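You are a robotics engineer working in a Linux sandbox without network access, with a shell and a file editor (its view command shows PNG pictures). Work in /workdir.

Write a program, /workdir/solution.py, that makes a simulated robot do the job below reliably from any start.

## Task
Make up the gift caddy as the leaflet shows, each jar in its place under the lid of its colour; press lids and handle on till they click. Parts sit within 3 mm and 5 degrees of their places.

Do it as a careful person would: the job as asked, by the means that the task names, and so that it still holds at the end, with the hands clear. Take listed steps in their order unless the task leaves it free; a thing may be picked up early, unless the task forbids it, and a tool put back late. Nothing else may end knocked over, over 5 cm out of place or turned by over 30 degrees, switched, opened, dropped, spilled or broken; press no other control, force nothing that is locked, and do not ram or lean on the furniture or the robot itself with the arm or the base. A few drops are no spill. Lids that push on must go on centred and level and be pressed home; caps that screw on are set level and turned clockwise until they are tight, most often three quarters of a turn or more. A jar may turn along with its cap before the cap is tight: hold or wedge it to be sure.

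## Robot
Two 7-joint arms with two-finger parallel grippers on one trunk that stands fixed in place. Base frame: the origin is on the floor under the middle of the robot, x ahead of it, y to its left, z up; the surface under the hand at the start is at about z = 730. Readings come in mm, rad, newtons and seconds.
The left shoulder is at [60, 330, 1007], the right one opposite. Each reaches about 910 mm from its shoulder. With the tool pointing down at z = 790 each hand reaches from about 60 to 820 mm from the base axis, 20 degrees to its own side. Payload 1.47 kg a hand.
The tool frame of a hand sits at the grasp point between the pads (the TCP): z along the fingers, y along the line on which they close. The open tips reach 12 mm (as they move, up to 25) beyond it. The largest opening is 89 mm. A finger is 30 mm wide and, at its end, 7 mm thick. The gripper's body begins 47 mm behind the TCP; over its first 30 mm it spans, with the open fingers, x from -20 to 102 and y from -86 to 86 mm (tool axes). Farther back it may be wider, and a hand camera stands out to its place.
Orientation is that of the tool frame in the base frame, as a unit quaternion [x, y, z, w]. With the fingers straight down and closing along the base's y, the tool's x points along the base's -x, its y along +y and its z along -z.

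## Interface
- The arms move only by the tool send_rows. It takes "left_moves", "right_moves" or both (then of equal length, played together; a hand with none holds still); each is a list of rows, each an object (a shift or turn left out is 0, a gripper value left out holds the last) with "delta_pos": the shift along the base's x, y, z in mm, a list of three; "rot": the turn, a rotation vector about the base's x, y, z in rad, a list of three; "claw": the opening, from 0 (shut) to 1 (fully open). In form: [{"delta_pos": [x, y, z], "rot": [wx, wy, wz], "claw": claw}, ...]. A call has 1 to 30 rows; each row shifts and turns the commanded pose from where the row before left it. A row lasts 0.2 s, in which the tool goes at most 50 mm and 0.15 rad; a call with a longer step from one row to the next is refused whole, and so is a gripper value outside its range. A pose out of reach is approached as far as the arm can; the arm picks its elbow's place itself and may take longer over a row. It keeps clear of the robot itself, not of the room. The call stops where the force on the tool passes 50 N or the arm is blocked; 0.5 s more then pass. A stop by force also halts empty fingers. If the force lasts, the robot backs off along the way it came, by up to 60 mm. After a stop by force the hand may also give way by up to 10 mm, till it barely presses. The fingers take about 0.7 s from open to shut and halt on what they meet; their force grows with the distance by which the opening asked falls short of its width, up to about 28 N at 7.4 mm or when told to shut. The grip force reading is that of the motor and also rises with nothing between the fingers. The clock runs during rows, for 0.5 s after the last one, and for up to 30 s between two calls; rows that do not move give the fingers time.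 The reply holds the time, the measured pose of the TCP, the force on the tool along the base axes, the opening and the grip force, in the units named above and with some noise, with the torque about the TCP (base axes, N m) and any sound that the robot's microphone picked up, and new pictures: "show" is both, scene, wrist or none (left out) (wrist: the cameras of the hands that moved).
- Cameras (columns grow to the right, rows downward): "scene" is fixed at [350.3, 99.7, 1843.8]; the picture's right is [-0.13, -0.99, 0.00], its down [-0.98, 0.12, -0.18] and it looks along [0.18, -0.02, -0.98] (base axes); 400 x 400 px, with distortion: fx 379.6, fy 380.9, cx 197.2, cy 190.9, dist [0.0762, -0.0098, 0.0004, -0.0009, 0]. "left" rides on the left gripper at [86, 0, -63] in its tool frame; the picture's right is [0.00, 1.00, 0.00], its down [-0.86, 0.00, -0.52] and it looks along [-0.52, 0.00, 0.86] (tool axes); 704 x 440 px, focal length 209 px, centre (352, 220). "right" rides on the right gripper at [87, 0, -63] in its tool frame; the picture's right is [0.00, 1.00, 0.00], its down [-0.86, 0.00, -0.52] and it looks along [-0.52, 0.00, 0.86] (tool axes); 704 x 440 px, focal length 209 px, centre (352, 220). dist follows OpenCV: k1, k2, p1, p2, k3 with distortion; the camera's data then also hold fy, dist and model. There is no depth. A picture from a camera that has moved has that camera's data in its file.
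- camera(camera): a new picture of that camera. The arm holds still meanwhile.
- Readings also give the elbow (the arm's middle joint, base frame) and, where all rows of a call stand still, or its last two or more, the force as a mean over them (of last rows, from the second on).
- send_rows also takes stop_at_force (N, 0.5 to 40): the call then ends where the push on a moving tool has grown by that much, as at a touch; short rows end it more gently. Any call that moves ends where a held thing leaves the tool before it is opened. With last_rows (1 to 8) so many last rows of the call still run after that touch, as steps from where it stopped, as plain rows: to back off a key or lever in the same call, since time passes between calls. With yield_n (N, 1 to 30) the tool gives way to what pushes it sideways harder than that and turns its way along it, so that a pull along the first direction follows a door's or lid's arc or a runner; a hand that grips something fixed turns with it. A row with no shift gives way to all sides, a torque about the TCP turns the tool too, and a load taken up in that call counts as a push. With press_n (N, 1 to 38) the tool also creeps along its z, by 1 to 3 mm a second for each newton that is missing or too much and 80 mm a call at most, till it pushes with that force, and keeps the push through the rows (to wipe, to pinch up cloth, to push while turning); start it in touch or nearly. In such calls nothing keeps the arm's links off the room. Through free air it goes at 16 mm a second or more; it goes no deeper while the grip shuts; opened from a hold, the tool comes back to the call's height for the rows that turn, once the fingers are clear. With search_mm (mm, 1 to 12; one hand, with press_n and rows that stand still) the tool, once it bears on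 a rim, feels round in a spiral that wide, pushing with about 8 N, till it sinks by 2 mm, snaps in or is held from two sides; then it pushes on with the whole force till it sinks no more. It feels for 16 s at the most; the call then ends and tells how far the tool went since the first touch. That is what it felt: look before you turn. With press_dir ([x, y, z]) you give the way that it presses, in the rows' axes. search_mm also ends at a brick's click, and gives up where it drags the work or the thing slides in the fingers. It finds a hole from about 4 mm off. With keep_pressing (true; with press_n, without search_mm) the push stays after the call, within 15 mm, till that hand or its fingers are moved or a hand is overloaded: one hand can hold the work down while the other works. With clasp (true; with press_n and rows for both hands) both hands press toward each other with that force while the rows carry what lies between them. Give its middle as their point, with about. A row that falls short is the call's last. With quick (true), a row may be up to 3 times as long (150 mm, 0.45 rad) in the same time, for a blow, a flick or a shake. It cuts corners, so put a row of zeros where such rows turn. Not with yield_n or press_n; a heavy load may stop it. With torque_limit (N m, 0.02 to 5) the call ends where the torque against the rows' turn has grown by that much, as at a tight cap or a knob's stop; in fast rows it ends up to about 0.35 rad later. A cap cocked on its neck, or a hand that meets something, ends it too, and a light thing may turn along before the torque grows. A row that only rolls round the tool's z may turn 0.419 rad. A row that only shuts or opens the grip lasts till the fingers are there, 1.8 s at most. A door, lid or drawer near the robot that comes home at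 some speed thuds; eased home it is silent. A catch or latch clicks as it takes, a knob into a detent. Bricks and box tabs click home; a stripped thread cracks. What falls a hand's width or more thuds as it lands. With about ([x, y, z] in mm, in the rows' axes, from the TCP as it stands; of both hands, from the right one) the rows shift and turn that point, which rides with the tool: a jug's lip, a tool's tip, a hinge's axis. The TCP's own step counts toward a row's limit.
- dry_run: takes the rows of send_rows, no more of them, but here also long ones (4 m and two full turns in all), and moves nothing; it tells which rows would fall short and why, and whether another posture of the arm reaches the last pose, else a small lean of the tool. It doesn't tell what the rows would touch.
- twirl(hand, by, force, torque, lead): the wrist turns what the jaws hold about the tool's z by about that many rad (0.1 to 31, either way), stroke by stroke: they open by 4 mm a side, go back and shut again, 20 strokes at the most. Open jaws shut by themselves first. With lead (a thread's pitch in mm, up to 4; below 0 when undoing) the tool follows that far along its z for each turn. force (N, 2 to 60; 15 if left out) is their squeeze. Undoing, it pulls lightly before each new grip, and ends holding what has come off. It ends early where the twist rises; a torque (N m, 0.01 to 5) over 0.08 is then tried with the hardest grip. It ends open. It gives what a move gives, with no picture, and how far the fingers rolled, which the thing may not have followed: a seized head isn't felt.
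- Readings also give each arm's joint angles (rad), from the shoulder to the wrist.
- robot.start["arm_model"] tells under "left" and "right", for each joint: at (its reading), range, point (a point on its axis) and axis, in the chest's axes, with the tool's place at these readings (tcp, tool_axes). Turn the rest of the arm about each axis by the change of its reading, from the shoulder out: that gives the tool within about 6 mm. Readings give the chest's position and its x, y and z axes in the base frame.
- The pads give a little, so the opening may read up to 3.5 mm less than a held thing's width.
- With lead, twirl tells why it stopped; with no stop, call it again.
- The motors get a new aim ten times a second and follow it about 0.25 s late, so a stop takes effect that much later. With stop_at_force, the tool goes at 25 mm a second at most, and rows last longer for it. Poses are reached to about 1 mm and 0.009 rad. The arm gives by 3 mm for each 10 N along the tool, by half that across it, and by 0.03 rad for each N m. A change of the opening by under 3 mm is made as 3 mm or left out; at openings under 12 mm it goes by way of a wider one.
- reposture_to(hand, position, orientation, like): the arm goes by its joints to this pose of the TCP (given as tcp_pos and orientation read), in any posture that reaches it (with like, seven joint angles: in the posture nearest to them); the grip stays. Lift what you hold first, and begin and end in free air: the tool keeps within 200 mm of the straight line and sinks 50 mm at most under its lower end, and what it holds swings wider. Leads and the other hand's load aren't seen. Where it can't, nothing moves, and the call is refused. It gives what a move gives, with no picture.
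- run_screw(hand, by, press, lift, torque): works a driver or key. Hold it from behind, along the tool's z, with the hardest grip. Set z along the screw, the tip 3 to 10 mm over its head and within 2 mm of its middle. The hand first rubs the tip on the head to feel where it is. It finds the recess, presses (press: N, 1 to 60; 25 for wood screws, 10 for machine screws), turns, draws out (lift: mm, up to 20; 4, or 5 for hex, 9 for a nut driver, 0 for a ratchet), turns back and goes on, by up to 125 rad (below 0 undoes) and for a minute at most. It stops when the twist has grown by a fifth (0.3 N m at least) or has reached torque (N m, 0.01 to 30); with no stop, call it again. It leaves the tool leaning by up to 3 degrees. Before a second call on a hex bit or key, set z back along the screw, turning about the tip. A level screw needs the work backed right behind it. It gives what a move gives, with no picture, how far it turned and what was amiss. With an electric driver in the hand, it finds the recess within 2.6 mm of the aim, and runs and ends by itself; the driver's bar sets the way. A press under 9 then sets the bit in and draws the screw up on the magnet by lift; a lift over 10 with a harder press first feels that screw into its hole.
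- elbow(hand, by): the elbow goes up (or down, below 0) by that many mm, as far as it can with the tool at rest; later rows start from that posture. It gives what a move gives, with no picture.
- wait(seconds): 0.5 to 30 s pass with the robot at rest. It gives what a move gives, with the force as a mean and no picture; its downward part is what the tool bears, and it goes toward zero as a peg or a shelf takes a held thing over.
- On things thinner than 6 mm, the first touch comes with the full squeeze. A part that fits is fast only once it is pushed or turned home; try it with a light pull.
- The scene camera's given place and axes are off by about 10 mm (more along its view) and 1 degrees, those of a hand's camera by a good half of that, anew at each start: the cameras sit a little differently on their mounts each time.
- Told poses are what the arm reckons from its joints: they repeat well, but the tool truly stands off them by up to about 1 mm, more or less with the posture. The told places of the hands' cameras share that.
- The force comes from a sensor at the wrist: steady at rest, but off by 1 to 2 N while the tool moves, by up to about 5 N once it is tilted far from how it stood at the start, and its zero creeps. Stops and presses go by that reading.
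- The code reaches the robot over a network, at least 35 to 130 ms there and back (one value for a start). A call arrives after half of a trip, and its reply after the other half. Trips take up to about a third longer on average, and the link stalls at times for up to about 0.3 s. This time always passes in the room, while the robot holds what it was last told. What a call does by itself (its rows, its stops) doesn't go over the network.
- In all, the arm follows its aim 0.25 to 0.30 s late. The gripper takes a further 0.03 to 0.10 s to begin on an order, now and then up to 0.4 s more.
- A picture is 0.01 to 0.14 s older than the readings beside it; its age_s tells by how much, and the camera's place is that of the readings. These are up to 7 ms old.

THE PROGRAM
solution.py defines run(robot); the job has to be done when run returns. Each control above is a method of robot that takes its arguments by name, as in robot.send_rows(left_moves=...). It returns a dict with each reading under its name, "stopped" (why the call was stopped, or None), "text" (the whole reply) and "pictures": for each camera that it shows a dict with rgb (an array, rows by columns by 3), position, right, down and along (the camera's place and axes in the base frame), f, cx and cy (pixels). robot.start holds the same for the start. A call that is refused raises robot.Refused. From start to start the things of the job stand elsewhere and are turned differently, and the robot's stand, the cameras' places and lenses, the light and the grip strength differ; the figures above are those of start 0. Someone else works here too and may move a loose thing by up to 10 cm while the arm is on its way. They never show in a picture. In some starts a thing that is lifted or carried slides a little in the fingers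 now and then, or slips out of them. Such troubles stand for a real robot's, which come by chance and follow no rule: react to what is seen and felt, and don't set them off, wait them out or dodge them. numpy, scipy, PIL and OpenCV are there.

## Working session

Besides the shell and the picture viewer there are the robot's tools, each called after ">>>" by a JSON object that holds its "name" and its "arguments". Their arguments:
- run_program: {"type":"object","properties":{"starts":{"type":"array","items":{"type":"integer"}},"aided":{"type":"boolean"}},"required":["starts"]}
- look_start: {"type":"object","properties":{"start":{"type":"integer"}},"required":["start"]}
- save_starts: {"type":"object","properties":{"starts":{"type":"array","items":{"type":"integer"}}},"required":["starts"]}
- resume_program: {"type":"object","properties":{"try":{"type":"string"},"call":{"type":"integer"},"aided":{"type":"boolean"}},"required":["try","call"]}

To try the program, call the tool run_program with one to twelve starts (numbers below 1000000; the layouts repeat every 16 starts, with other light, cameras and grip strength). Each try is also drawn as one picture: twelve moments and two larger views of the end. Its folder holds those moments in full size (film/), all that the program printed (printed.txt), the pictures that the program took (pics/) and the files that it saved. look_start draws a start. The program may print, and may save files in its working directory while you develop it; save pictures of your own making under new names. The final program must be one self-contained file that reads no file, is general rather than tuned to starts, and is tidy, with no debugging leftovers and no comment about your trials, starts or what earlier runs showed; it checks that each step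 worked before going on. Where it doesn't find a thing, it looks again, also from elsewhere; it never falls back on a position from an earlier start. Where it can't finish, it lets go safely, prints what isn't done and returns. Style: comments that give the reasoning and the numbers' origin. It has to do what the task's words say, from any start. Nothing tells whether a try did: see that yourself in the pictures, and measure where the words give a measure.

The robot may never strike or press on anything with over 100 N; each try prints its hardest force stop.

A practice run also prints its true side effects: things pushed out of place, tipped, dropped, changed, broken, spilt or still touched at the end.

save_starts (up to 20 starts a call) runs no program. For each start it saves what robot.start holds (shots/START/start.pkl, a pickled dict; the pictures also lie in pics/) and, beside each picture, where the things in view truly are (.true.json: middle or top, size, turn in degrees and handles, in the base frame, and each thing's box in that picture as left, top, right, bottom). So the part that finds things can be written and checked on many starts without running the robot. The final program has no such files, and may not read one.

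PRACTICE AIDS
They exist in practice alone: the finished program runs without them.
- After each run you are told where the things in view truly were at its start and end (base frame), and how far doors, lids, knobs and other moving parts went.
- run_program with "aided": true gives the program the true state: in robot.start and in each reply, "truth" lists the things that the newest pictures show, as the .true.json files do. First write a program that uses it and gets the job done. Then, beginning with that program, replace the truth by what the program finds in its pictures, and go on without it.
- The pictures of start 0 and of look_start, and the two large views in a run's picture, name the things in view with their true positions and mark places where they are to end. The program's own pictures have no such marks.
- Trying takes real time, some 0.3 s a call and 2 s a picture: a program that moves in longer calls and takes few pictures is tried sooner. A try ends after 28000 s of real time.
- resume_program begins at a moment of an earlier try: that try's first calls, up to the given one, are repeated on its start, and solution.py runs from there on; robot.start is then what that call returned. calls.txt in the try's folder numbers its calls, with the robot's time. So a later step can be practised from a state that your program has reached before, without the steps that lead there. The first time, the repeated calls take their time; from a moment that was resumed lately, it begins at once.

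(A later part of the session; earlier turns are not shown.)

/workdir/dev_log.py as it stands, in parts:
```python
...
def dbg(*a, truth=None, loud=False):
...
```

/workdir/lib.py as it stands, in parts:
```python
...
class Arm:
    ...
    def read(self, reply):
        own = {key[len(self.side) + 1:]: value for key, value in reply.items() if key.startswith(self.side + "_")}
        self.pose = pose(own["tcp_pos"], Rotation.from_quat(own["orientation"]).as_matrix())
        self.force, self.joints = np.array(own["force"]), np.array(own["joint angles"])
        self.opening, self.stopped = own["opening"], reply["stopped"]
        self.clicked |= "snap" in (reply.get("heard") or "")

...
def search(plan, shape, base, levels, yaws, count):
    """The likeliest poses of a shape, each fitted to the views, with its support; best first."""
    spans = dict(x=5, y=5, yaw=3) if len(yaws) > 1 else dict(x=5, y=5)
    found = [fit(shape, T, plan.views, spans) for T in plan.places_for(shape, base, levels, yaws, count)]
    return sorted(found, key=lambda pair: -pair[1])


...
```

```bash
cd /workdir && sed -n 231,460p src/90_*; cat dev_log.py dv.py ed.py build.py t_plan.py ev.py
```

```text
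    def sight(self, arm):
        """Looks where the caddy is now and how the load sits in the fingers. Gives the views.

        The hand's own camera sees a flat part edge-on and tells depth to only 3 mm. So the other
        hand comes to look from the side, but for a jar or lid that shows no sign of a slide."""
        thing, views = arm.load, [self.look(arm)]
        if thing.doubted or not thing.kind.is_round or self.in_hand(arm, views)[1]:
            views += self.watch(self.other(arm), thing)
            T, has_slid = self.in_hand(arm, views)
            thing.put(T if has_slid or thing.doubted or not thing.kind.is_round else thing.pose, arm)
            dbg("  held", truth=(thing, thing.pose))
        if thing is self.handle:
            self.refit(thing, views, dict(x=1, y=1, z=1, roll=0.5, pitch=0.5, yaw=0.5))
        if not self.refit(self.caddy, views, dict(x=8, y=8, yaw=3)):
            self.caddy.lost = True
            raise Trouble("the caddy has been moved")
        thing.doubted = True        # until it is gripped anew: a second try follows a mishap
        return views

    def lower(self, arm, goal, guard=4):
        """Moves the load to a pose, gently, and tells how far above it the load has stopped."""
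        thing = arm.load
        arm.move(raised(goal, -1.5) @ inverse(thing.local), step=3, guard=guard)
        self.check_hold(arm)
        dbg("  lowered", (thing.pose - goal)[:3, 3], arm.force - arm.idle_force, bool(arm.stopped))
        return (thing.pose - goal)[2, 3]

    def line_up(self, arm, goal, *heights):
        thing = arm.load
        arm.move(*[raised(goal, height) @ inverse(thing.local) for height in heights], step=5, guard=4)
        self.check_hold(arm)

    # ------------------------------------------------------------ the steps

    def seat_of(self, thing):
        T = self.caddy.pose @ thing.seat
        return pose(T[:3, 3]) if thing.kind.is_round else T

    def turn_caddy(self, home):
        """Takes the caddy and sets it down near its home, facing the robot as nearly as one
        hand can manage. The handle goes in most easily with the caddy at -8 degrees."""
        caddy = self.caddy
        left = abs(wrapped(yaw_of(caddy.pose) + 8))
        yaws = [-8] + [yaw for yaw in (0, -16, 8, -24, 16, 24, -156, 156, -164, 164) if abs(wrapped(yaw + 8)) < left - 5]
        for yaw, shift in itertools.product(yaws, itertools.product((-15, -30, 0), (0, 15, -15, 30))):
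            goal = standing(*(home + shift), TABLE, yaw)
            clear = clearance(carry(goal, CADDY.skin), self.solids(caddy) + self.ground[:1]) > 10
            choice = clear and self.choose(caddy, caddy.pose, goal)
            if choice:
                dbg("caddy goal", shift, yaw)
                self.take(caddy, choice)
                return self.set_down(choice.arm, goal)
        raise Trouble("no hand can turn the caddy")

    def face_caddy(self):
        """Sets the empty caddy anew if its pocket faces away, where no hand could slot the card in,
        or if the handle, which takes the longest reach, could not be brought to it with a little to
        spare. So far out an arm barely spans half a turn, so it may go by stages."""
        home = self.caddy.pose[:2, 3]
        for _ in range(3):
            nudged = self.caddy.pose @ standing(4, 0, 0, 2)
            if abs(yaw_of(nudged)) < 30 and self.choose(self.handle, self.handle.pose, nudged @ self.handle.seat):
                return
            self.persist(self.turn_caddy, home)

    def put_jar(self, arm, jar):
        turn = self.hover(arm, self.seat_of(jar), FLOOR + JAR_HEIGHT + HOVER)
        self.sight(arm)
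        seat = self.seat_of(jar) @ turn
        self.line_up(arm, seat, (jar.pose - seat)[2, 3] - 3, 8)
        if arm.stopped or self.lower(arm, seat) > 4:
            raise Trouble(f"the {jar.name} doesn't go into its cell")
        self.let_go(arm, self.caddy)
        jar.put(pose((*jar.pose[:2, 3], TABLE + FLOOR)), self.caddy)

    def put_lid(self, arm, lid):
        jar = self.jars[self.lids.index(lid)]
        turn = self.hover(arm, self.seat_of(lid), LIDS_TOP + HOVER, back=60)
        self.refit(jar, self.sight(arm), dict(x=8, y=8))
        home = pose(jar.pose[:3, 3] + LID_HOME * UP) @ turn
        self.line_up(arm, home, (lid.pose - home)[2, 3] - 2, 16)
        # A lid that has slid over the neck stops 2 mm short of home, one on the neck's rim 10 mm.
        if arm.stopped or self.lower(arm, home) > 6.5:
            raise Trouble(f"the {lid.name} caught on the jar's rim")
        if not arm.press(22, 7):
            self.let_go(arm, self.caddy)
            lid.put(home, self.caddy)
            return self.push_home(arm, lid, LID_HEIGHT)
        # The jar now hangs on its lid and can be set exactly into the middle of its cell.
        lid.put(pose((*lid.pose[:2, 3], home[2, 3]), lid.pose[:3, :3]), arm)
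        seat = pose(self.seat_of(lid)[:3, 3], lid.pose[:3, :3])
        if np.linalg.norm((seat - lid.pose)[:2, 3]) > 1:
            arm.move(raised(arm.pose, 4), raised(seat, 4) @ inverse(lid.local), step=3)
            self.lower(arm, seat)
        self.let_go(arm, self.caddy)
        jar.put(pose((*lid.pose[:2, 3], TABLE + FLOOR)), self.caddy)
        lid.put(raised(jar.pose, LID_HOME), self.caddy)

    def put_flat(self, arm, part):
        """Slots in a divider or the card. Each is only 2 or 3 mm shorter than its slot, so one
        corner goes in first, a little inside; that end is then laid against the slot's end, drawn
        back by the play, and the other end let down. The card also slides down the caddy's wall."""
        is_card = part is self.card
        mouth, play = (POCKET_TOP - POCKET_FLOOR - CARD_FALL, 1.5) if is_card else (RIM - FLOOR, 1.0)
        turn = self.hover(arm, self.seat_of(part), (LIDS_TOP if is_card else RIM) + HOVER)
        self.sight(arm)
        seat, end = self.seat_of(part) @ turn, -np.sign(part.local[0, 0])
        slope = np.degrees(5.5 / part.kind.half)    # 11 mm between the two corners

        def at(along, height, tipped=1, across=2 * is_card):
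            tip = swung(Y, end * slope * tipped, end * part.kind.half * X)
            return seat @ pose((end * along, across, height)) @ tip @ inverse(part.local)

        clear = (part.pose - seat)[2, 3] - 3
        entered = arm.move(at(-2.5, clear, 1, -5 * is_card), at(-2.5, mouth + 6, 1, -5 * is_card), step=5, guard=4)
        entered = entered and arm.move(at(-2.5, mouth + 5), at(-2.5, mouth - 7), step=2, guard=6)
        dbg("  entered", entered, (inverse(seat) @ part.pose)[:3, 3], arm.force - arm.idle_force)
        if entered:
            arm.move(at(play + 1.5, mouth - 7), step=2, guard=6)
            dbg("  flush", (inverse(seat) @ part.pose)[:3, 3], arm.force - arm.idle_force, bool(arm.stopped))
            seat = shifted(seat, seat[:3, 0] * end * 1.5)
            arm.move(at(0, mouth - 7), at(0, mouth - 7, 0), step=2, guard=6)
            dbg("  level", (inverse(seat) @ part.pose)[:3, 3], arm.force - arm.idle_force, bool(arm.stopped))
        if not entered or self.lower(arm, seat, guard=8) > 3:
            raise Trouble(f"the {part.name} doesn't go into its slot")
        self.let_go(arm, self.caddy)
        part.local = raised(part.seat @ turn, -CARD_FALL * is_card)
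        views = [self.look(hand) for hand in self.arms]
        self.refit(self.caddy, views, dict(x=5, y=5, yaw=2))
        self.refit(part, views, dict(x=4, z=6, pitch=3))

    def put_handle(self, arm, handle):
        turn = self.hover(arm, self.seat_of(handle), SOCKET_TOP + HOVER)
        self.sight(arm)
        seat = self.seat_of(handle) @ turn
        self.line_up(arm, seat, (handle.pose - seat)[2, 3] - 3)
        # The sockets leave each leg 1 mm of play; if one lands on the rim, the hand feels around.
        for x, y, yaw in ((0, 0, 0), (1.4, 0, 0), (-1.4, 0, 0), (0, 1.4, 0), (0, -1.4, 0), (0, 0, 0.6), (0, 0, -0.6)):
            self.line_up(arm, seat @ standing(x, y, 0, yaw), SOCKET_TOP - HANDLE_HOME + 6)
            if self.lower(arm, seat @ standing(x, y, 0, yaw)) < 8:
                break
        else:
            raise Trouble("the handle doesn't go into its sockets")
        clicked = arm.press(22, 5)
        self.let_go(arm, self.caddy)
        handle.put(seat, self.caddy)
        if not clicked:
            self.push_home(arm, handle, BAR + 8)

    def push_home(self, arm, thing, top):
        """Presses on the middle of a thing's top with the shut fingertips, for a catch that takes
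        more than the pads' friction passes on."""
        axes = arm.pose[:3, :3]
        corner = (np.clip(-100 * axes[2, 0], -13, 13), 0, tip_length(0))
        touch = pose(carry(thing.pose, top * UP) - axes @ corner, axes)
        arm.grip(0)
        arm.move(raised(touch, 15), raised(touch, -4), step=3, guard=4)
        dbg("  tips on", (arm.pose - touch)[:3, 3], arm.force - arm.idle_force)
        clicked = arm.press(38, 8)
        arm.move(raised(touch, RISE))
        if not clicked:
            raise Trouble(f"the {thing.name} didn't click")

    def install(self, part):
        put = (self.put_jar if part.kind is JARS else self.put_lid if part.kind is LIDS
               else self.put_handle if part is self.handle else self.put_flat)
        if part.parent not in self.arms:
            self.fetch(part)
        put(part.parent, part)

    def persist(self, step, *how):
        """Tries a step up to six times; before each try it looks for whatever has gone astray."""
        for tries_left in range(5, -1, -1):
            try:
                for thing in [self.caddy] + self.parts:
                    if thing.lost:
                        self.find_again(thing)
                return step(*how)
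            except Trouble as trouble:
                dbg("TROUBLE", trouble)
                if not tries_left:
                    raise
                for arm in self.arms:
                    if arm.load:
                        arm.move(raised(arm.pose, 25), step=10)

    def stand_down(self):
        """Puts back what a hand still holds, as well as it can, and takes both hands away."""
        for arm in self.arms:
            with contextlib.suppress(Trouble):
                if arm.load:
                    with contextlib.suppress(Trouble):
                        self.hover(arm, arm.load.origin, 25)
                if arm.load:
                    self.lower(arm, raised(arm.load.pose, TABLE - arm.load.pose[2, 3]))
                    self.let_go(arm, None)
                self.retire(arm)

    def run(self):
        undone = list(self.parts)
        try:
            self.survey()
            self.face_caddy()
            while undone:
                self.persist(self.install, undone[0])
                undone.pop(0)
        except Trouble as trouble:
            print(f"Stopped: {trouble}. Not in place: {', '.join(part.name for part in undone)}.")
        self.stand_down()


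def run(robot):
    Job(robot).run()


# ---- DEV ONLY: log every call
import pickle as _pk, time as _tm
_S = dict(t=0, truth=[], n=0, f=None)
def dbg(*a, truth=None, loud=False):
    s = ' '.join(str(x) for x in a)
    if truth and _S['truth']:
        thing, T = truth; key = thing.name.split()[-1].replace('jar', 'cracker')
        c = [t for t in _S['truth'] if key in t['name'] and (not thing.colour or thing.colour in t['name'])]
        h = dict(caddy=23, divider=20, cracker=35, lid=7, card=34, handle=72)[key]
        mid = carry(T, (-4 * (key == 'caddy'), 0, h))
        if c:
            t = min(c, key=lambda t: np.linalg.norm(mid - t['centre'])); s += f"  ERR {mid - t['centre']}"
    if _S['f'] is None: _S['f'] = open('dbg.txt', 'w')
    print(f"{_S['n']:3d} {_S['t']:5.0f} {s}", file=_S['f'], flush=True)
    if loud or s.startswith(('TROUBLE', 'find')): print(f"{_S['n']} t{_S['t']:.0f} {s[:150]}")
class _Logged:
    def __init__(s, robot):
        s._r = robot; s.Refused = robot.Refused; s.start = robot.start; s._f = open('log.pkl', 'wb'); s._put('start', {}, robot.start)
    def _put(s, name, kw, r):
        if isinstance(r, dict) and r.get('pictures'):
            r = dict(r, pictures={k: dict(v, rgb=cv2.imencode('.png', v['rgb'])[1]) for k, v in r['pictures'].items()})
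        _pk.dump((name, kw, r), s._f); s._f.flush()
    def __getattr__(s, name):
        f = getattr(s._r, name)
        def call(**kw):
            _S['n'] += 1
            try: r = f(**kw)
            except s.Refused as e:
                s._put(name, kw, 'REFUSED ' + str(e)); dbg('   REFUSED', name, str(e)[:200], loud=True); raise
            s._put(name, kw, r); _S['t'] = r.get('t', _S['t'])
            if r.get('pictures') and r.get('truth'): _S['truth'] = r['truth']
            if r.get('stopped') and 'changed by' not in r['stopped']: dbg('   [stop]', r['stopped'][:150], loud=True)
            if r.get('heard'): dbg('   [heard]', r['heard'], loud=r['heard'] != 'snap')
            return r
        return call
RESUME = None
def _state(job):
    own = {id(x): i for i, x in enumerate(job.arms + [job.caddy] + job.parts)}
    return dict(n=_S['n'], mounts=[a.mount for a in job.arms], idle=[a.idle_force for a in job.arms],
                things=[(own.get(id(t.parent)), t.local) for t in [job.caddy] + job.parts],
                fixtures=[(s.T, s.half, s.is_round) for s in job.fixtures + job.ground[1:]], room=(job.ground[0].corner, job.ground[0].room.clip(0, 60).round().astype(np.uint8)),
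                start={k: v for k, v in job.arms[0].robot.start.items() if k in ('arm_model', 'chest position', 'chest axes')})
def _restore(job, st):
    own = job.arms + [job.caddy] + job.parts
    for a, m, f in zip(job.arms, st['mounts'], st['idle']): a.mount, a.idle_force = m, f
    for t, (p, l) in zip(own[2:], st['things']): t.parent, t.local = None if p is None else own[p], l
    S = [Solid(*x) for x in st['fixtures']]; c = Clutter.__new__(Clutter); c.corner, c.room = st['room'][0], np.where(st['room'][1] == 60, 80, st['room'][1]).astype(np.float32)
    job.fixtures, job.ground = S[:-2], [c, S[-1]]; job.add_wall(S[-2])
_look = Table.look
def _tagged(job, arm):
    v = _look(job, arm); v.n, v.side = _S['n'], arm.side; return v
Table.look = _tagged
def _record(job, thing, views, spans, frame, T):
    plain = lambda S: [(s.T, s.half, s.is_round) for s in S]
    with open(_S.get('fits', 'fits.pkl'), 'ab') as f:
        _pk.dump(dict(name=thing.name, T=T, frame=frame, spans=spans, held=thing.parent in job.arms, placed=thing.parent is job.caddy, others=plain(job.solids(thing) + job.riders(thing)),
                      views=[(v.n, v.side, v.camera, plain(v.blind)) for v in views if hasattr(v, 'n')], truth=_S['truth']), f)
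_fitted = Table.fitted
def _recorded(job, thing, views, spans, frame=None, guess=None):
    if guess is None: _record(job, thing, views, spans, frame, thing.pose)
    return _fitted(job, thing, views, spans, frame, guess)
Table.fitted = _recorded
_persist = Job.persist
def _saving(job, step, *how):
    if step == job.install:
        part = how[0]
        if RESUME and part.parent is job.caddy: return
        if 'fits' not in _S: _pk.dump(_state(job), open(f'state_{job.parts.index(part):02d}.pkl', 'wb'))
    return _persist(job, step, *how)
Job.persist = _saving
_run = run
def run(robot):
    np.set_printoptions(precision=1, suppress=True, linewidth=170, sign=' ')
    t = _tm.process_time()
    robot = _Logged(robot)
    if RESUME:
        import base64, zlib
        st = _pk.loads(zlib.decompress(base64.b64decode(RESUME))); _S['n'] = st['n']
        robot.start = dict(robot.start, **st['start'])
        robot.start['pictures'] = {h: dict(position=[0, 0, 0], right=X, down=Y, along=UP) for h in ('left', 'right')}
        Job.survey = lambda job: _restore(job, st)
    job = Job(robot); job.run()
    if _S['truth']:
        r = robot.camera(camera='scene'); _pk.dump(r.get('truth'), open('end_truth.pkl', 'wb'))
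    dbg('cpu', round(_tm.process_time() - t), loud=True)
import logs,pickle,glob,numpy as np,lib
from sv import *
np.set_printoptions(precision=1,suppress=True,linewidth=190)
lib.dbg=lambda *a,**k: print('   dbg',*a)
class R:
    Refused=Exception
def job_at(run,part,call=None):
    d=sorted(glob.glob(f'runs/{run}*'))[-1]; L=logs.load(d); st=pickle.load(open(f'{d}/state_{part:02d}.pkl','rb'))
    r=R(); r.start=dict(L[0][2],**st['start']); off=0
    if L[0][2]['t']>1:
        r.start['pictures']={h: dict(position=[0,0,0],right=X,down=Y,along=UP) for h in('left','right')}
        off=min(pickle.load(open(f,'rb'))['n'] for f in glob.glob(d+'/state_*'))
    J=Job(r); lib._restore(J,st); L=[None]*off+L
    for a in J.arms: a.read(L[call or st['n']][2])
    return J,L
def view_at(J,L,i):
    r=L[i][2]
    for a in J.arms: a.read(r)
    a=[a for a in J.arms if a.side in r['pictures']][0]
    return a.view(r['pictures'][a.side],a.pose,J.other(a).hand())
def rows(L,i,side='left'):
    p=np.array(L[i-1][2][side+'_tcp_pos']); print('from',p)
    for row in L[i][1][side+'_moves']:
        p=p+row.get('delta_pos',0); print(p,np.degrees(row.get('rot',0)))
    r=L[i][2]; print('->',r[side+'_tcp_pos'],r[side+'_force'],r[side+'_joint angles'],r[side+'_elbow'],r['stopped'])
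KINDS=dict(jar=JARS,lid=LIDS,card=CARDS,handle=HANDLES,caddy=CADDIES)
def fits(run,key):
    d=sorted(glob.glob(f'runs/{run}*'))[-1]; L=logs.load(d); f=open(d+'/fits.pkl','rb'); out=[]
    off=0 if L[0][2]['t']<1 else min(pickle.load(open(g,'rb'))['n'] for g in glob.glob(d+'/state_*'))
    while True:
        try: r=pickle.load(f)
        except EOFError: break
        if not r['name'].endswith(key): continue
        r['views']=[View(L[n-off][2]['pictures'][side],cam,[Solid(*b) for b in blind]) for n,side,cam,blind in r['views'] if not r.update(n=n)]
        r['others']=[Solid(*b) for b in r['others']]; r['run']=run
        k=key.replace('jar','cracker'); h=dict(caddy=23,divider=20,cracker=35,lid=7,card=34,handle=72)[k]; r['mid']=np.array([-4*(k=='caddy'),0,h])
        c=[t for t in r['truth'] if k in t['name'] and (key not in('jar','lid') or r['name'].split()[0] in t['name'])]
        r['true']=min(c,key=lambda t:np.linalg.norm(carry(r['T'],r['mid'])-t['centre'])) if c else None
        out.append(r)
    return out
def redo(r,shape,spans=None):
    frame=r['T'] if r['frame'] is None else r['frame']; local=inverse(frame)@r['T']
    T,s=fit(shape.moved(local),frame,r['views'],spans or r['spans'],r['others']); T=T@local
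    return T,s,(carry(T,r['mid'])-r['true']['centre'] if r['true'] else np.full(3,np.nan))
def world(s):
    st=pickle.load(open(f'tmp/world{s}.pkl','rb')); r=R(); r.start=dict(st['first'],pictures={h: dict(position=[0,0,0],right=X,down=Y,along=UP) for h in('left','right')})
    J=Job(r); lib._restore(J,st)
    for a in J.arms: a.pose,a.joints,a.opening=a.rest,a.rest_joints,88.8
    return J
def sub(f,a,b,n=1):
    import glob
    f=glob.glob(f'src/{f}*')[0]; s=open(f).read()
    assert s.count(a)>=1,('missing',f,a[:60]); assert n!=1 or s.count(a)==1,('many',f,a[:60])
    open(f,'w').write(s.replace(a,b))
"""build.py [dev] [resume=RUN:PART] [extra.py ...] | final"""
import glob,sys,base64,zlib,pickle,ast
s=''.join(open(f).read() for f in sorted(glob.glob('src/*.py')))
open('lib.py','w').write(s+open('dev_log.py').read())
args=sys.argv[1:]
if 'final' in args:
    lines=s.split('\n'); kill=set()
    for node in ast.walk(ast.parse(s)):
        if isinstance(node,ast.Expr) and isinstance(node.value,ast.Call) and getattr(node.value.func,'id','')=='dbg':
            kill|=set(range(node.lineno-1,node.end_lineno))
    s='\n'.join(l for i,l in enumerate(lines) if i not in kill); assert 'dbg' not in s; compile(s,'s','exec')
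    open('solution.py','w').write(s)
elif args:
    s+=open('dev_log.py').read()
    for a in args:
        if a.startswith('resume='):
            run,k=a[7:].split(':'); d=sorted(glob.glob(f'runs/{run}*'))[-1]; b=open(f'{d}/state_{int(k):02d}.pkl','rb').read()
            s+=f"RESUME = {base64.b64encode(zlib.compress(b))!r}\n"; print(d,'call',pickle.loads(b)['n'])
        elif a.endswith('.py'): s+=open(a).read()
    open('solution.py','w').write(s)
import sys,time
from dv import *
LOG=[]
lib.dbg=lambda *a,**k: LOG.append(' '.join(map(str,a)))
def short(): w_=LOG[-1].split(': ')[1].split(); return f"{w_[0][0]}{w_[2]}/{w_[4]}/{w_[8]}>{w_[10]}"
def plan_all(J,lim=13):
    out=[]; c=J.caddy
    J.take=lambda *a: None; J.set_down=lambda arm,goal: (c.put(goal),out.append(f'caddy->{goal[:2,3].round()} {yaw_of(goal):.0f}'))
    J.face_caddy()
    for p in J.parts:
        LOG.clear(); t=time.time(); c=J.choose(p,p.pose,J.seat_of(p)); nm=f"{p.name[:2]}{p.name.split()[-1][0]} "
        if c:
            if float(short()[1:].split('/')[0])>lim or time.time()-t>6: out.append(nm+short()+f" {time.time()-t:.0f}s")
        else:
            r='**NONE**'
            if p.kind.is_round:
              for k,spot in enumerate(J.free_spots(p)[:30:3]):
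                if J.choose(p,spot,J.seat_of(p)):
                    b=short()
                    if J.choose(p,p.pose,spot): r=f"via{k} {spot[:2,3]} {short()} {b}"; break
            out.append(nm+f"{p.pose[:2,3].round()} {r} {time.time()-t:.0f}s")
        p.put(J.seat_of(p),J.caddy)
    return ' | '.join(out)
if __name__=='__main__':
  for s in map(int,sys.argv[1:]):
    t=time.time(); r=plan_all(world(s)); print(s,f'({time.time()-t:.0f}s)',r,flush=True)
"""ev.py RUN...: deviations (caddy frame) of the end state from end_truth.pkl"""
import glob,sys,pickle,numpy as np,os
CELLS = dict(red=(36, 72), yellow=(36, 0), green=(36, -72), pink=(-36, 72), blue=(-36, 0), orange=(-36, -72))
def devs(T):
    c=[t for t in T if t['name']=='gift caddy']
    if not c: return None
    c=c[0]; items=[]
    a=np.radians(c['yaw']+90); R=np.array([[np.cos(a),-np.sin(a)],[np.sin(a),np.cos(a)]]); o=np.array(c['centre'][:2])+R@(4,0)
    for t in T:
        n=t['name']; p=(np.array(t['centre'][:2])-o)@R; z=t['centre'][2]
        if 'long' in n: w=(0,0,756)
        elif 'short' in n: w=(0,36*np.sign(p[1]),756)
        elif 'lid' in n: w=(*CELLS[n.split()[0]],803)
        elif 'jar' in n: w=(*CELLS[n.split()[0]],771)
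        elif 'card' in n: w=(-78.5,0,768)
        elif 'handle' in n: w=(0,0,z)
        else: continue
        items.append((n[:3]+n.split()[-1][0],np.array(w,float),np.r_[p,z]-w))
    # the told yaw is rounded to a degree: refine it from the parts
    A=[(w,d) for n,w,d in items if np.linalg.norm(d)<6]
    if len(A)>4:
        k=np.clip(sum(w[0]*d[1]-w[1]*d[0] for w,d in A)/sum(w[0]**2+w[1]**2 for w,d in A),-.009,.009)
        items=[(n,w,d-k*np.array([-w[1],w[0],0])) for n,w,d in items]
    return [(n,d) for n,w,d in items]
if __name__=='__main__':
  np.set_printoptions(precision=1,suppress=True)
  for d in sorted(sum((glob.glob(f'runs/{p}*') for p in sys.argv[1:]),[])):
    if not os.path.exists(d+'/end_truth.pkl'): continue
    D=devs(pickle.load(open(d+'/end_truth.pkl','rb')))
    if D is None: print(d[5:],'no caddy'); continue
    bad=[(n,x) for n,x in D if np.linalg.norm(x)>1.9 or abs(x[2])>1.4]
    print(d[5:],len(D),' '.join(f'{n}{x}' for n,x in bad[:5]),'...'*(len(bad)>5))
```

```bash
cd /workdir && python build.py && export OMP_NUM_THREADS=1 && (python t_plan.py 0 1 2 3 4 5 6 7 > tmp/p0.txt 2>&1 & python t_plan.py 8 9 10 11 12 13 14 15 > tmp/p1.txt 2>&1; wait); cat tmp/p0.txt tmp/p1.txt | cut -c1-330
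```

```text
0 (19s) lod l14.8/0/-90>-90 1s | fid l13.8/0/-90>0 0s | sed l16.2/12/-90>0 0s | rej l15.8/15/-15>-15 1s | yej l18.0/22/0>-45 1s | grj l19.4/30/0>-45 1s | blj l14.7/0/-15>-45 2s | orj l16.1/8/15>-45 1s | yel r23.3/53/-30>45 1s | cac l25.3/13/-91>-90 0s | hah r33.9/45/-0>90 1s
1 (17s) lod l17.8/12/-90>-100 0s | fid l14.9/0/-90>-10 0s | sed l15.9/12/-90>-10 0s | rej l30.3/38/-15>-15 1s | yej l20.2/30/0>-60 1s | grj r18.8/30/45>30 1s | pij l13.8/0/-15>-15 1s | blj l15.7/8/0>30 1s | orj l16.3/8/0>-60 1s | yel l15.5/38/-75>-60 1s | cac l25.5/13/-90>-100 0s | hah r32.4/55/0>80 0s
2 (38s) caddy->[709.  65.] 8 | caddy->[709.  65.] -8 | lod l15.0/0/-90>-98 1s | fid l13.3/0/-90>-8 0s | sed l15.2/0/-90>-8 0s | rej l15.8/15/-15>-15 1s | yej l18.2/15/-15>-45 1s | grj l20.7/15/-45>-45 1s | blj l14.5/0/-15>-60 2s | orj l15.1/8/0>-45 3s | rel [ 619. -411.] via0 [ 520. -120.] r11.9/8/-60>15 l10.2/15/-45>-15 5s | gr
3 (23s) lod l14.1/0/-90>-91 1s | sed l16.3/12/-90>-1 0s | rej l23.6/46/-15>-15 1s | yej l17.7/22/-30>-45 1s | grj l18.8/22/-15>-45 1s | blj l14.1/0/0>-45 1s | orj l15.2/8/0>-45 1s | pil [ 639. -355.] via0 [520. -60.] r12.7/8/-90>30 l7.0/0/-45>-45 7s | orl r14.5/30/-15>45 2s | cac l25.4/13/-90>-91 0s | hah r33.4/45/-0>89 1s
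4 (19s) lod l18.4/24/-90>-90 0s | fid l16.0/0/-90>-0 0s | sed r16.6/12/90>-0 0s | rej l17.1/15/-15>-15 1s | yej l19.3/30/-15>-45 1s | grj l20.8/30/0>-45 1s | pij l13.8/0/-30>-30 2s | blj l15.4/8/0>-45 3s | orj r14.9/8/45>45 2s | yel r13.9/30/15>45 1s | cac l25.3/13/-91>-90 0s | hah r32.3/30/-0>90 0s
5 (18s) lod l14.9/0/-90>-89 1s | fid l13.9/0/-90>1 0s | sed l16.3/12/-90>1 0s | rej l20.8/38/15>-15 1s | yej l18.1/22/0>-45 1s | grj l20.5/30/-60>-45 1s | blj l15.0/0/-15>-45 2s | orj l16.3/8/15>-45 1s | bll r17.8/46/0>45 1s | orl r14.2/30/-30>45 2s | cac l25.3/13/-91>-89 0s | hah r34.0/45/-0>91 1s
6 (16s) lod r20.6/36/90>79 0s | fid l15.8/12/-90>-11 0s | sed l15.9/12/-90>-11 0s | rej l17.3/22/0>-15 1s | yej l21.2/30/-15>-60 1s | grj l27.4/53/-15>0 1s | pij l14.4/8/-15>-15 1s | blj l16.1/8/0>-60 2s | orj l17.1/15/15>-60 1s | rel l15.8/38/-30>-30 1s | yel l13.8/30/-60>-60 1s | cac l25.6/13/-90>-101 0s | hah r31.5/45/-0>79 1
7 (22s) lod l13.9/0/-90>-95 1s | sed l14.2/0/-90>-5 0s | rej l21.3/38/15>-15 1s | yej l17.0/15/-15>-45 1s | grj l17.8/22/0>-45 1s | blj l13.6/0/0>-45 2s | orj l15.1/8/-15>-45 2s | pil r13.3/30/15>30 2s | bll r13.4/30/45>45 2s | cac l25.2/13/-93>-95 0s | hah r30.6/45/0>85 1s
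8 (17s) lod l17.2/12/-90>-92 0s | fid l15.0/0/-90>-2 0s | sed l16.1/12/-90>-2 0s | rej l22.3/46/0>-15 1s | yej l18.9/22/-45>-45 1s | grj l19.7/30/15>-45 1s | pij l13.3/0/-15>-15 2s | blj l15.2/8/0>-45 1s | orj l16.5/15/0>-45 2s | yel l13.2/30/-45>-45 1s | grl r14.1/38/15>30 1s | cac l25.4/13/-90>-92 0s | hah r35.7/55/-0>88 0s
9 (22s) lod l14.5/0/-90>-97 0s | fid l13.5/0/-90>-7 0s | sed l14.4/0/-90>-7 0s | rej l17.3/15/-45>-15 1s | yej l18.3/22/15>-45 1s | grj l21.8/38/15>15 1s | pij l13.3/0/15>0 1s | blj l14.0/0/0>-45 2s | orj l15.0/0/0>-45 2s | yel l21.4/46/-30>-60 1s | orl [ 595. -252.] via0 [520.  30.] r13.2/8/-75>30 l10.2/8/-30>-45 7s | cac l26.0
10 (20s) lod l14.7/0/-90>-90 1s | fid l13.7/0/-90>0 0s | sed l16.2/12/-90>0 0s | rej l15.9/15/-15>-15 1s | yej l18.1/22/0>-45 1s | grj l22.6/46/15>15 1s | blj l14.9/0/15>-45 1s | orj l15.6/8/-30>-45 2s | yel r14.5/38/15>45 2s | cac l25.1/13/-90>-90 0s | hah r33.9/45/-0>90 1s
11 (29s) caddy->[713. 122.] -8 | lod l13.7/0/-90>-98 1s | sed l13.4/0/-90>-8 0s | rej l15.9/15/-15>-15 1s | yej l16.8/15/-15>-45 1s | grj l21.4/38/30>15 1s | blj l14.1/0/15>30 1s | orj l14.7/0/0>-60 1s | rel l14.1/38/-45>-30 1s | bll r15.3/38/15>45 6s | orl r13.4/30/0>30 2s | cac l25.4/13/-89>-98 0s | hah r31.8/45/0>82 1s
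12 (16s) lod l19.8/24/-90>-96 0s | fid l15.4/0/-90>-6 0s | sed l16.0/12/-90>-6 0s | rej l17.2/22/0>-15 1s | yej l19.2/22/0>-45 1s | grj l21.0/22/-15>-45 1s | pij l13.9/0/-15>-15 1s | blj l15.3/8/0>-45 1s | orj l16.6/15/0>-45 1s | yel r16.1/38/15>30 1s | grl r13.2/30/30>30 1s | orl r21.5/53/-10>30 2s | cac l25.3/13/-90>-96 0s | h
13 (22s) lod l15.3/0/-90>-97 0s | fid l14.2/0/-90>-7 0s | sed l15.2/0/-90>-7 0s | rej l17.1/15/0>0 1s | yej l19.8/30/30>30 1s | grj l24.0/46/15>15 1s | pij l13.5/0/15>0 1s | blj l15.0/0/0>-45 2s | orj l15.1/8/-15>-45 2s | rel l13.2/22/-15>-15 1s | yel r20.9/53/0>30 1s | grl l14.8/30/-90>-60 1s | bll [ 600. -313.] via0 [520.   0.
14 (15s) lod l18.0/12/-90>-105 0s | fid l14.4/0/-90>-15 0s | sed l14.8/0/-90>-15 0s | rej l17.3/22/0>-15 1s | yej l19.8/30/15>30 1s | grj l20.0/30/0>-60 1s | pij l14.1/0/-15>-15 1s | blj l15.2/0/0>30 1s | orj l15.6/8/0>-60 2s | yel r17.4/46/-30>30 1s | pil r17.3/46/15>45 1s | bll r17.3/38/0>30 1s | cac l25.7/13/-91>-105 0s | hah
15 (30s) lod l14.4/0/-90>-90 1s | fid l13.1/0/-90>0 0s | sed l16.1/0/-90>0 1s | rej l15.7/8/0>-15 1s | yej l20.9/22/15>-45 9s | grj l21.5/22/-105>-45 1s | blj l14.2/0/-15>-45 2s | orj r14.8/8/45>45 2s | yel l13.3/30/-60>-45 1s | pil r18.2/38/-105>45 2s | cac l25.2/13/-90>-90 0s | hah r31.0/30/-0>90 1s
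```

```bash
cd /workdir && grep -c NONE tmp/p0.txt tmp/p1.txt; grep -o "[a-z]* \[[^]]*\] \*\*NONE" tmp/p0.txt tmp/p1.txt; python build.py final && cp solution.py old/solution_v2.py && wc -l solution.py && ls runs | tail -30; sed -n 1,200p runs/018*26*/dbg.txt | grep -v press | cut -c1-170 | sed -n 95,150p
```

```text
tmp/p0.txt:0
tmp/p1.txt:0
1716 solution.py
016_start2
016_start4
016_start5
016_start6
016_start7
016_start8
017_start0
017_start10
017_start11
017_start12
017_start13
017_start14
017_start15
017_start2
017_start3
017_start4
017_start6
017_start9
018_start17
018_start18
018_start21
018_start22
018_start23
018_start24
018_start25
018_start26
018_start27
018_start28
018_start30
018_start31
207   441 red lid: left cost 6.6 tilt 15 x -1 yaw -45 -> -45 [ 0.9  0.4 -0.   2.2 -0.1  0.3  0.1]
212   450   fit red lid: 0.90 [-0.4 -0.1  0. ] [ 0.  0.  0.]  ERR [ 0.2 -0.3  0. ]
214   455   gripped 57.6 [-0.6  0.   0.2] [-0.1  0.   0. ]
216   460   in hand 0.75 -2.5 0.2 1.0  ERR [-0.  -0.1  0. ]
216   460   fit caddy: 0.85 [ 1.  -0.3  0. ] [ 0.  0. -0.]  ERR [ 0.5 -0.5 -0. ]
216   460   fit red jar: 0.72 [-0.6 -0.6  0. ] [ 0.  0. -0.]  ERR [ 0.  -0.2 -0. ]
218   466   lowered [ 0.  -0.1  1.3] [-0.2  0.   0.2] True
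225   472    [heard] snap
228   475   lowered [-0.2  0.1 -2.1] [ 0.1  0.2 -0.5] False
230   478 yellow lid: right cost 10.5 tilt 38 x -8 yaw 15 -> 45 [ 0.2  0.7  0.   1.8  0.1 -0.1 -0.1]
236   492   fit yellow lid: 0.67 [ 0.  -0.1  0. ] [ 0.  0.  0.]  ERR [ 0.7  0.4  0. ]
238   497   gripped 58.0 [-0.3  0.   0.6] [ 0.1  0.2  0.1]
240   501   in hand 0.59 0.6 0.3 0.3  ERR [-0.2  0.5  0.3]
240   501   fit caddy: 0.74 [-0.7  1.1  0. ] [ 0.   0.  -0.2]  ERR [-0.2  0.7 -0. ]
240   501   fit yellow jar: 0.51 [ 0.5 -0.7  0. ] [ 0.  0. -0.]  ERR [ 0.4 -0.1 -0. ]
242   507   lowered [ 0.9  0.8  1.4] [-1.3 -0.5  3.3] False
247   511    [heard] snap
250   515 green lid: left cost 9.0 tilt 22 x -2 yaw -45 -> -45 [ 0.7  0.2  0.1  2.5  0.2  0.1 -0.2]
254   523   fit green lid: 0.05 [ 0.6  1.9  0. ] [ 0.  0.  0.]  ERR [ 36.7  41.8   0. ]
254   523 TROUBLE the green lid has been moved
254   523 find again green lid
259   530   candidate [398.7 -35.1 730. ] 0.7 True
259   530 green lid: left cost 9.0 tilt 22 x -2 yaw -45 -> -45 [ 0.8  0.2 -0.   2.5 -0.1  0.1  0.1]
262   536   fit green lid: 0.73 [-0.7  0.3  0. ] [ 0.  0.  0.]  ERR [-0.  -0.8  0. ]
264   541   gripped 58.0 [-0.1  0.   0.9] [ 0.1  0.3 -0.2]
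266   546   in hand 0.73 -1.6 0.3 0.8  ERR [-0.3 -0.2  0.5]
266   546   fit caddy: 0.86 [ 0.2 -1.5  0. ] [ 0.   0.   0.2]  ERR [ 0.1 -0.8 -0. ]
266   546   fit green jar: 0.73 [-0.1 -0.   0. ] [ 0.  0.  0.]  ERR [ 0.4 -0.8 -0. ]
268   552   lowered [ 0.2 -0.1  1.6] [ 0.1  0.2  1. ] True
282   568   tips on [ 0.3 -0.3  2.9] [-0.4  0.3  0.6]
289   574    [heard] snap
291   576 pink lid: left cost 8.1 tilt 22 x -2 yaw -30 -> -15 [ 0.7  0.9 -0.   1.3 -0.1  0.5  0.2]
295   584   fit pink lid: 0.78 [-0.7 -0.2  0. ] [ 0.  0.  0.]  ERR [-0.1 -1.2  0. ]
297   588   gripped 57.6 [-0.  -0.   0.1] [ 0.  -0.1 -0.1]
299   593   in hand 0.73 -2.3 0.1 1.3  ERR [-0.4  0.1 -0.5]
299   593   fit caddy: 0.72 [ 0.3  0.9  0. ] [ 0.   0.  -0.1]  ERR [ 0.3  0.1 -0. ]
299   593   fit pink jar: 0.66 [ 0. -0.  0.] [ 0.  0.  0.]  ERR [ 0.7 -0.5 -0. ]
301   599   lowered [ 0.  -0.5  1.3] [-1.   0.5  2.9] False
306   603    [heard] snap
309   607   lowered [-0.2  0.1 -1.2] [ 0.2  0.1 -0.3] False
311   609 blue lid: left cost 5.5 tilt 8 x -0 yaw -45 -> -45 [ 0.8  0.9 -0.   1.3  0.   0.9 -0. ]
315   618   fit blue lid: 0.86 [-0.2  0.6  0. ] [ 0.  0.  0.]  ERR [-0.4 -0.4  0. ]
317   622   gripped 58.0 [-0.3  0.   0.3] [ 0.2 -0.1  0.2]
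319   627   in hand 0.84 -1.9 0.5 0.5  ERR [ 0.6 -0.7 -0.6]
319   627   fit caddy: 0.76 [ 0.2 -0.4  0. ] [ 0.  0. -0.]  ERR [ 0.5 -0.4 -0. ]
319   627   fit blue jar: 0.59 [-0.5 -0.   0. ] [ 0.  0. -0.]  ERR [ 0.4 -0.2 -0. ]
321   633   lowered [ 0.4  0.1  1.5] [-0.2  0.1  0.5] True
326   637    [heard] snap
329   641 orange lid: right cost 7.5 tilt 8 x -0 yaw 30 -> 45 [-0.   0.   0.2  2.6  0.1  0.4 -0.5]
334   650   fit orange lid: 0.86 [-0.   0.5  0. ] [ 0.  0.  0.]
336   655   gripped 58.0 [-0.4 -0.   0.8] [-0.1  0.   0. ]
338   659   in hand 0.85 -0.3 0.2 0.3
338   659   fit caddy: 0.75 [ 0.1  1.3  0. ] [ 0.  0. -0.]  ERR [ 0.6  0.9 -0. ]
338   659   fit orange jar: 0.64 [-0.7  0.2  0. ] [ 0.  0. -0.]  ERR [ 0.2  0.9 -0. ]
340   665   lowered [ 0.2 -0.4  1. ] [ 0.2 -0.2  0.4] True
348   672    [heard] snap
```

```bash
cd /workdir && for k in "long divider" "short divider" "card"; do echo "== $k"; grep -h -A3 "lowered" runs/017*/dbg.txt runs/018*/dbg.txt | grep "fit.*$k" | sed 's/.*: //' | cut -c1-80 | awk 'NR<=48' | paste - - | column -t -s$'\t' | head -24; done; echo; grep -c "tips on" runs/01[78]*/dbg.txt | tr '\n' ' ' | sed 's/runs.//g;s/.dbg.txt//g'; echo; for f in runs/01[78]*/dbg.txt; do sed -n '/handle: /,$p' $f | grep -E "press|tips|lowered" | tail -1 | cut -c1-90; done
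```

```text
== long divider
== short divider
== card

017_start0:0 017_start10:1 017_start11:0 017_start12:0 017_start13:0 017_start14:0 017_start15:0 017_start2:1 017_start3:0 017_start4:0 017_start6:0 017_start9:0 018_start17:0 018_start18:1 018_start21:1 018_start22:1 018_start23:0 018_start24:0 018_start25:0 018_start26:1 018_start27:0 018_start28:0 018_start30:1 018_start31:1 
319   619    press [  1.1   4.5  21.4] [-0.4  1.5 -2.8] snap
414   799   lowered [-1.2  0.5 11.7] [ 0.3  0.6  3. ] True
366   740    press [  3.9   7.2  15.5] [-0.1  1.4 -2.3] snap
396   780    press [-1.6 -0.9 14.1] [ 0.2  0.2 -1.2] snap
346   661    press [  3.5   2.3  21.1] [ 0.8  0.4 -1.7] snap
323   648    press [ 0.  -0.1 11.9] [-0.1  0.5 -1.4] snap
337   635    press [ 2.  -0.8 19.5] [ 0.2 -0.1 -1.7] snap
 58   125   lowered [ 0.7 -0.4 60.9] [ 0.  -0.2 -1.5] True
392   792    press [-2.7 -1.1 13.1] [-0.5 -0.1 -1.5] True
347   656    press [  2.8   2.9  10.7] [-0.1  0.3 -1.3] True
362   684    press [  2.1   3.5  10.8] [-0.1  0.8 -1.4] True
333   655    press [  1.    0.4  13.9] [ 0.1 -0.4 -1.3] True
365   696    press [  1.9   1.1  10.9] [ 0.1 -0.1 -1.4] True
140   300   lowered [-0.1  0.8  2.1] [-0.7  0.5  1.3] True
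391   760    press [ 0.1 -0.4  7.6] [ 0.2 -0.3 -1.5] True
455   818   lowered [-0.8 -0.6 40.3] [ 2.7  0.6 -1.9] True
142   287   lowered [ 0.2 -0.  30.2] [ 0.5 -0.1  2.8] True
317   599   lowered [ 2.3  0.2 -0.4] [-0.6 -2.7  1.6] False
351   673    press [-0.7 -0.9 19.6] [-0.1 -0.4 -1.6] Truebash: column: command not found
bash: column: command not found
bash: column: command not found
```

```bash
cd /workdir && cat > t_tmp.py <<'E'
import glob,re,numpy as np
np.set_printoptions(precision=1,suppress=True,linewidth=200)
from collections import defaultdict
D=defaultdict(list)
for f in sorted(glob.glob('runs/01[78]*/dbg.txt')):
    L=open(f).read().split('\n')
    for i,l in enumerate(L):
        m=re.search(r'fit (\w+ )*(divider|card): ([\d.]+) \[(.*?)\] \[(.*?)\]',l)
        if m and 'fit caddy' in L[i-1] and any('lowered' in x for x in L[i-4:i]):
            low=[x for x in L[i-4:i] if 'lowered' in x][-1]; lz=float(re.search(r'\[(.*?)\]',low).group(1).split()[2])
            k=('long' if 'long' in l else 'short' if 'short' in l else 'card')
            D[k].append((float(m.group(3)),np.array(m.group(4).split(),float)[2],np.linalg.norm(np.array(m.group(5).split(),float)),lz))
for k,v in D.items():
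    v=np.array(v); print(k,len(v)); 
    for n,c in zip(('support','dz','pitch','lowered'),v.T): print('  ',n,np.round(np.percentile(c,(0,5,25,50,75,95,100)),2).tolist())
E
python t_tmp.py; for f in runs/01[78]*/dbg.txt; do grep -B0 -A9 "tips on" $f | grep -E "press" | awk '{print $0}' | tail -1 | cut -c1-100; done
```

```text
long 23
   support [0.52, 0.55, 0.62, 0.74, 0.8, 0.9, 0.92]
   dz [-3.1, -2.19, -0.35, 0.2, 0.45, 0.98, 2.7]
   pitch [0.0, 0.0, 0.1, 0.1, 0.2, 0.39, 0.5]
   lowered [-2.1, -0.9, -0.3, 0.0, 0.35, 1.17, 2.1]
short 45
   support [0.41, 0.44, 0.61, 0.7, 0.77, 0.86, 0.88]
   dz [-2.8, -1.58, -0.7, -0.1, 0.4, 1.18, 3.0]
   pitch [0.0, 0.0, 0.1, 0.3, 0.4, 0.86, 1.2]
   lowered [-2.4, -1.44, -0.5, -0.1, 0.4, 2.0, 2.6]
card 17
   support [0.42, 0.43, 0.49, 0.59, 0.66, 0.75, 0.82]
   dz [-4.5, -4.18, -0.6, -0.2, 0.5, 1.66, 2.3]
   pitch [0.0, 0.0, 0.1, 0.2, 0.3, 0.62, 0.7]
   lowered [-2.2, -2.12, -1.8, -1.5, -1.2, -0.64, -0.4]
344   654    press [ 0.3 -0.5 33.4] [ 0.2 -0.4 -0.5] 
315   630    press [  0.4   0.1  25. ] [-0.1  0.1 -1.7] snap
328   671    press [  0.1   0.2  25.1] [ 0.2  0.2 -1.9] True
267   503    press [-0.1 -0.2 22.7] [ 0.  -0.1 -1.6] True
245   468    press [  0.    0.4  23.9] [ 0.1  0.2 -1.8] True
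289   574    press [-1.4  0.5 20.9] [-0.1  0.5 -1.9] True
280   524    press [ 0.2 -0.6 22.9] [ 0.2  0.  -1.6] True
305   585    press [ 0.5 -0.6 23.5] [ 0.3  0.1 -1.8] True
```

```bash
cd /workdir && grep -B24 -A16 "tips on" runs/017_start10/dbg.txt | cut -c1-140; tail -5 runs/017_start10/dbg.txt | cut -c1-140;  tail -22 runs/017_start2/dbg.txt | cut -c1-140
```

```text
297   572   fit card: 0.66 [ 0.  -1.6 -3.8] [-0.5  0.  -0. ]  ERR [ 0.2 -0.2 -1.8]
297   572   fit caddy: 0.81 [-0.4  0.8  0. ] [ 0.   0.   0.3]  ERR [ 0.6  0.5 -0. ]
299   580   entered True [ 1.3  1.1  6.1] [ 0.1  0.   0.1]
300   581   flush [ 1.1  1.5  6.8] [-1.3 -3.2  0. ] False
301   587   level [-0.6  1.7  2.2] [-1.5 -2.5  1.3] False
302   588   lowered [ 1.4  0.7 -1.8] [-0.1 -3.   0.5] False
306   593   fit caddy: 0.73 [ 0.6  1.9  0. ] [ 0.   0.  -0.3]  ERR [ 0.2  1.4 -0. ]
306   593   fit card: 0.52 [-0.  -1.2 -0.3] [ 0.6 -0.  -0. ]  ERR [ 0.7 -0.5 -0.3]
306   593 handle: right cost 15.2 tilt 55 x -42 yaw -0 -> 89
312   606   fit handle: 0.58 [-1.7  0.5  0. ] [ 0.  0.  0.]
314   610   gripped 16.1 [-0.3 -0.  -0.1] [ 0.7  0.3 -0.3]
317   618   in hand 0.79 1.0 0.2 1.4
320   625   fit handle: 0.64 [ 0.   2.2  1.4] [-1.2  0.  -0. ]
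320   625   fit handle: 0.74 [-0.5 -0.3 -0.2] [-0.1  0.2  0.1]
320   625   fit caddy: 0.80 [-0.1  0.2  0. ] [ 0.  0. -0.]  ERR [ 0.1  1.6 -0. ]
323   631    [heard] snap
323   631   lowered [-0.5  0.9  3.1] [ 0.7  2.9 -0.7] True
324   632    press [ 0.2  2.5  3.2] [ 0.  0.  0.] 
325   632    press [-0.2  1.3  7.6] [ 0.   0.  -0.2] 
326   633    press [  1.2   2.8  10.8] [ 0.  -0.1 -0.2] 
327   634    press [  0.8   1.9  15. ] [ 0.  -0.1 -0.4] 
328   635    press [-0.1  1.2 18.4] [ 0.  -0.1 -0.5] 
329   636    press [-1.9  0.2 21.7] [ 0.  -0.1 -0.7] 
330   637    press [  0.4   1.2  25.6] [-0.1 -0.1 -0.8] 
335   646   tips on [ 0.8  0.8  3. ] [ 0.3  0.4  1.8]
336   647    press [-1.  -0.5  5.1] [ 0.  -0.1 -0.1] 
337   648    press [ 0.4  0.9  8.8] [-0.1 -0.2 -0.1] 
338   649    press [  1.1   0.6  12. ] [ 0.  -0.2 -0.2] 
339   650    press [-0.4 -0.5 16.3] [ 0.  -0.2 -0.2] 
340   650    press [-0.5 -0.4 19.5] [ 0.1 -0.2 -0.3] 
341   651    press [  1.3   0.9  23.5] [ 0.1 -0.3 -0.3] 
342   652    press [-0.3 -0.3 26.6] [ 0.1 -0.4 -0.4] 
343   653    press [-2.1 -1.5 30.7] [ 0.3 -0.3 -0.4] 
344   654    press [ 0.3 -0.5 33.4] [ 0.2 -0.4 -0.5] 
345   655    press [ 0.7 -0.6 37.5] [ 0.2 -0.5 -0.5] 
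346   656    press [-0.3 -1.5 41. ] [ 0.3 -0.7 -0.4] 
347   657    [stop] stopped in row 1 (right hand): the arm was blocked; the commanded pose is now the measured one
347   657    press [-1.3 -1.7  3.1] [ 0.9 -0.6  0.1] 
348   658    press [ 1.7  0.5  6.4] [ 0.9 -0.6  0. ] 
349   659    press [ 3.3  0.7  9.5] [ 1.  -0.7 -0.1] 
350   659    press [ 2.  -0.2 13. ] [ 1.  -0.7 -0.2] 
412   794   candidate [ 868.   236.1  730. ] 0.13 True
412   794   candidate [ 531.2  253.1  730. ] 0.08 True
412   794 TROUBLE can't find the caddy
414   799   lowered [-1.2  0.5 11.7] [ 0.3  0.6  3. ] True
420   808 cpu 71
368   722   fit card: 0.62 [ 0.2  1.2 -4.4] [ 0.5 -0.1  0. ]  ERR [ 0.   1.  -1.2]
368   722   fit caddy: 0.70 [ 0.1 -0.9  0. ] [ 0.   0.  -0.1]  ERR [ 0.2 -0.9 -0. ]
370   731   entered True [ 2.3  1.7  7.5] [-0.1 -0.1 -0.1]
371   732   flush [-1.7  1.9  6.3] [-2.1 -2.1  0.6] False
372   738   level [-1.4  2.   1.1] [-0.6 -2.  -0.1] False
373   739   lowered [ 0.9  1.2 -2. ] [ 0.  -0.2  0. ] False
377   744   fit caddy: 0.60 [ 0.2 -0.1  0. ] [ 0.   0.  -0.2]  ERR [-0.6 -1.  -0. ]
377   744   fit card: 0.73 [ 0.3  2.2 -0. ] [-0.4  0.1  0. ]  ERR [-0.   0.1 -0. ]
377   744 handle: right cost 11.0 tilt 30 x -32 yaw 0 -> 82
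381   754   fit handle: 0.60 [-0.2  0.5  0. ] [ 0.   0.  -0.1]
383   758   gripped 16.0 [-0.  -0.  -0.4] [ 0.  -0.1  0.2]
386   765   in hand 0.8 0.2 0.2 0.5
389   771   fit handle: 0.73 [ 0.1  0.4  1. ] [ 0. -0. -0.]
389   771   fit handle: 0.77 [-0.5  0.2 -0.1] [ 0.1  0.1 -0.1]
389   771   fit caddy: 0.74 [-0.4  1.3  0. ] [ 0.   0.   0.1]  ERR [-1.   0.3 -0. ]
392   777   lowered [ 0.7  0.   3.4] [ 0.2  0.2  1.3] True
393   778    press [-1.3 -0.7  5.5] [ 0.2 -0.1 -0.2] 
394   778    press [ 0.5  0.1  7.8] [-0.1 -0.2 -0.2] 
395   779    press [ 0.1 -0.3 10.3] [-0.1 -0.2 -0.4] 
396   780    [heard] snap
396   780    press [-1.6 -0.9 14.1] [ 0.2  0.2 -1.2] snap
402   790 cpu 66
```

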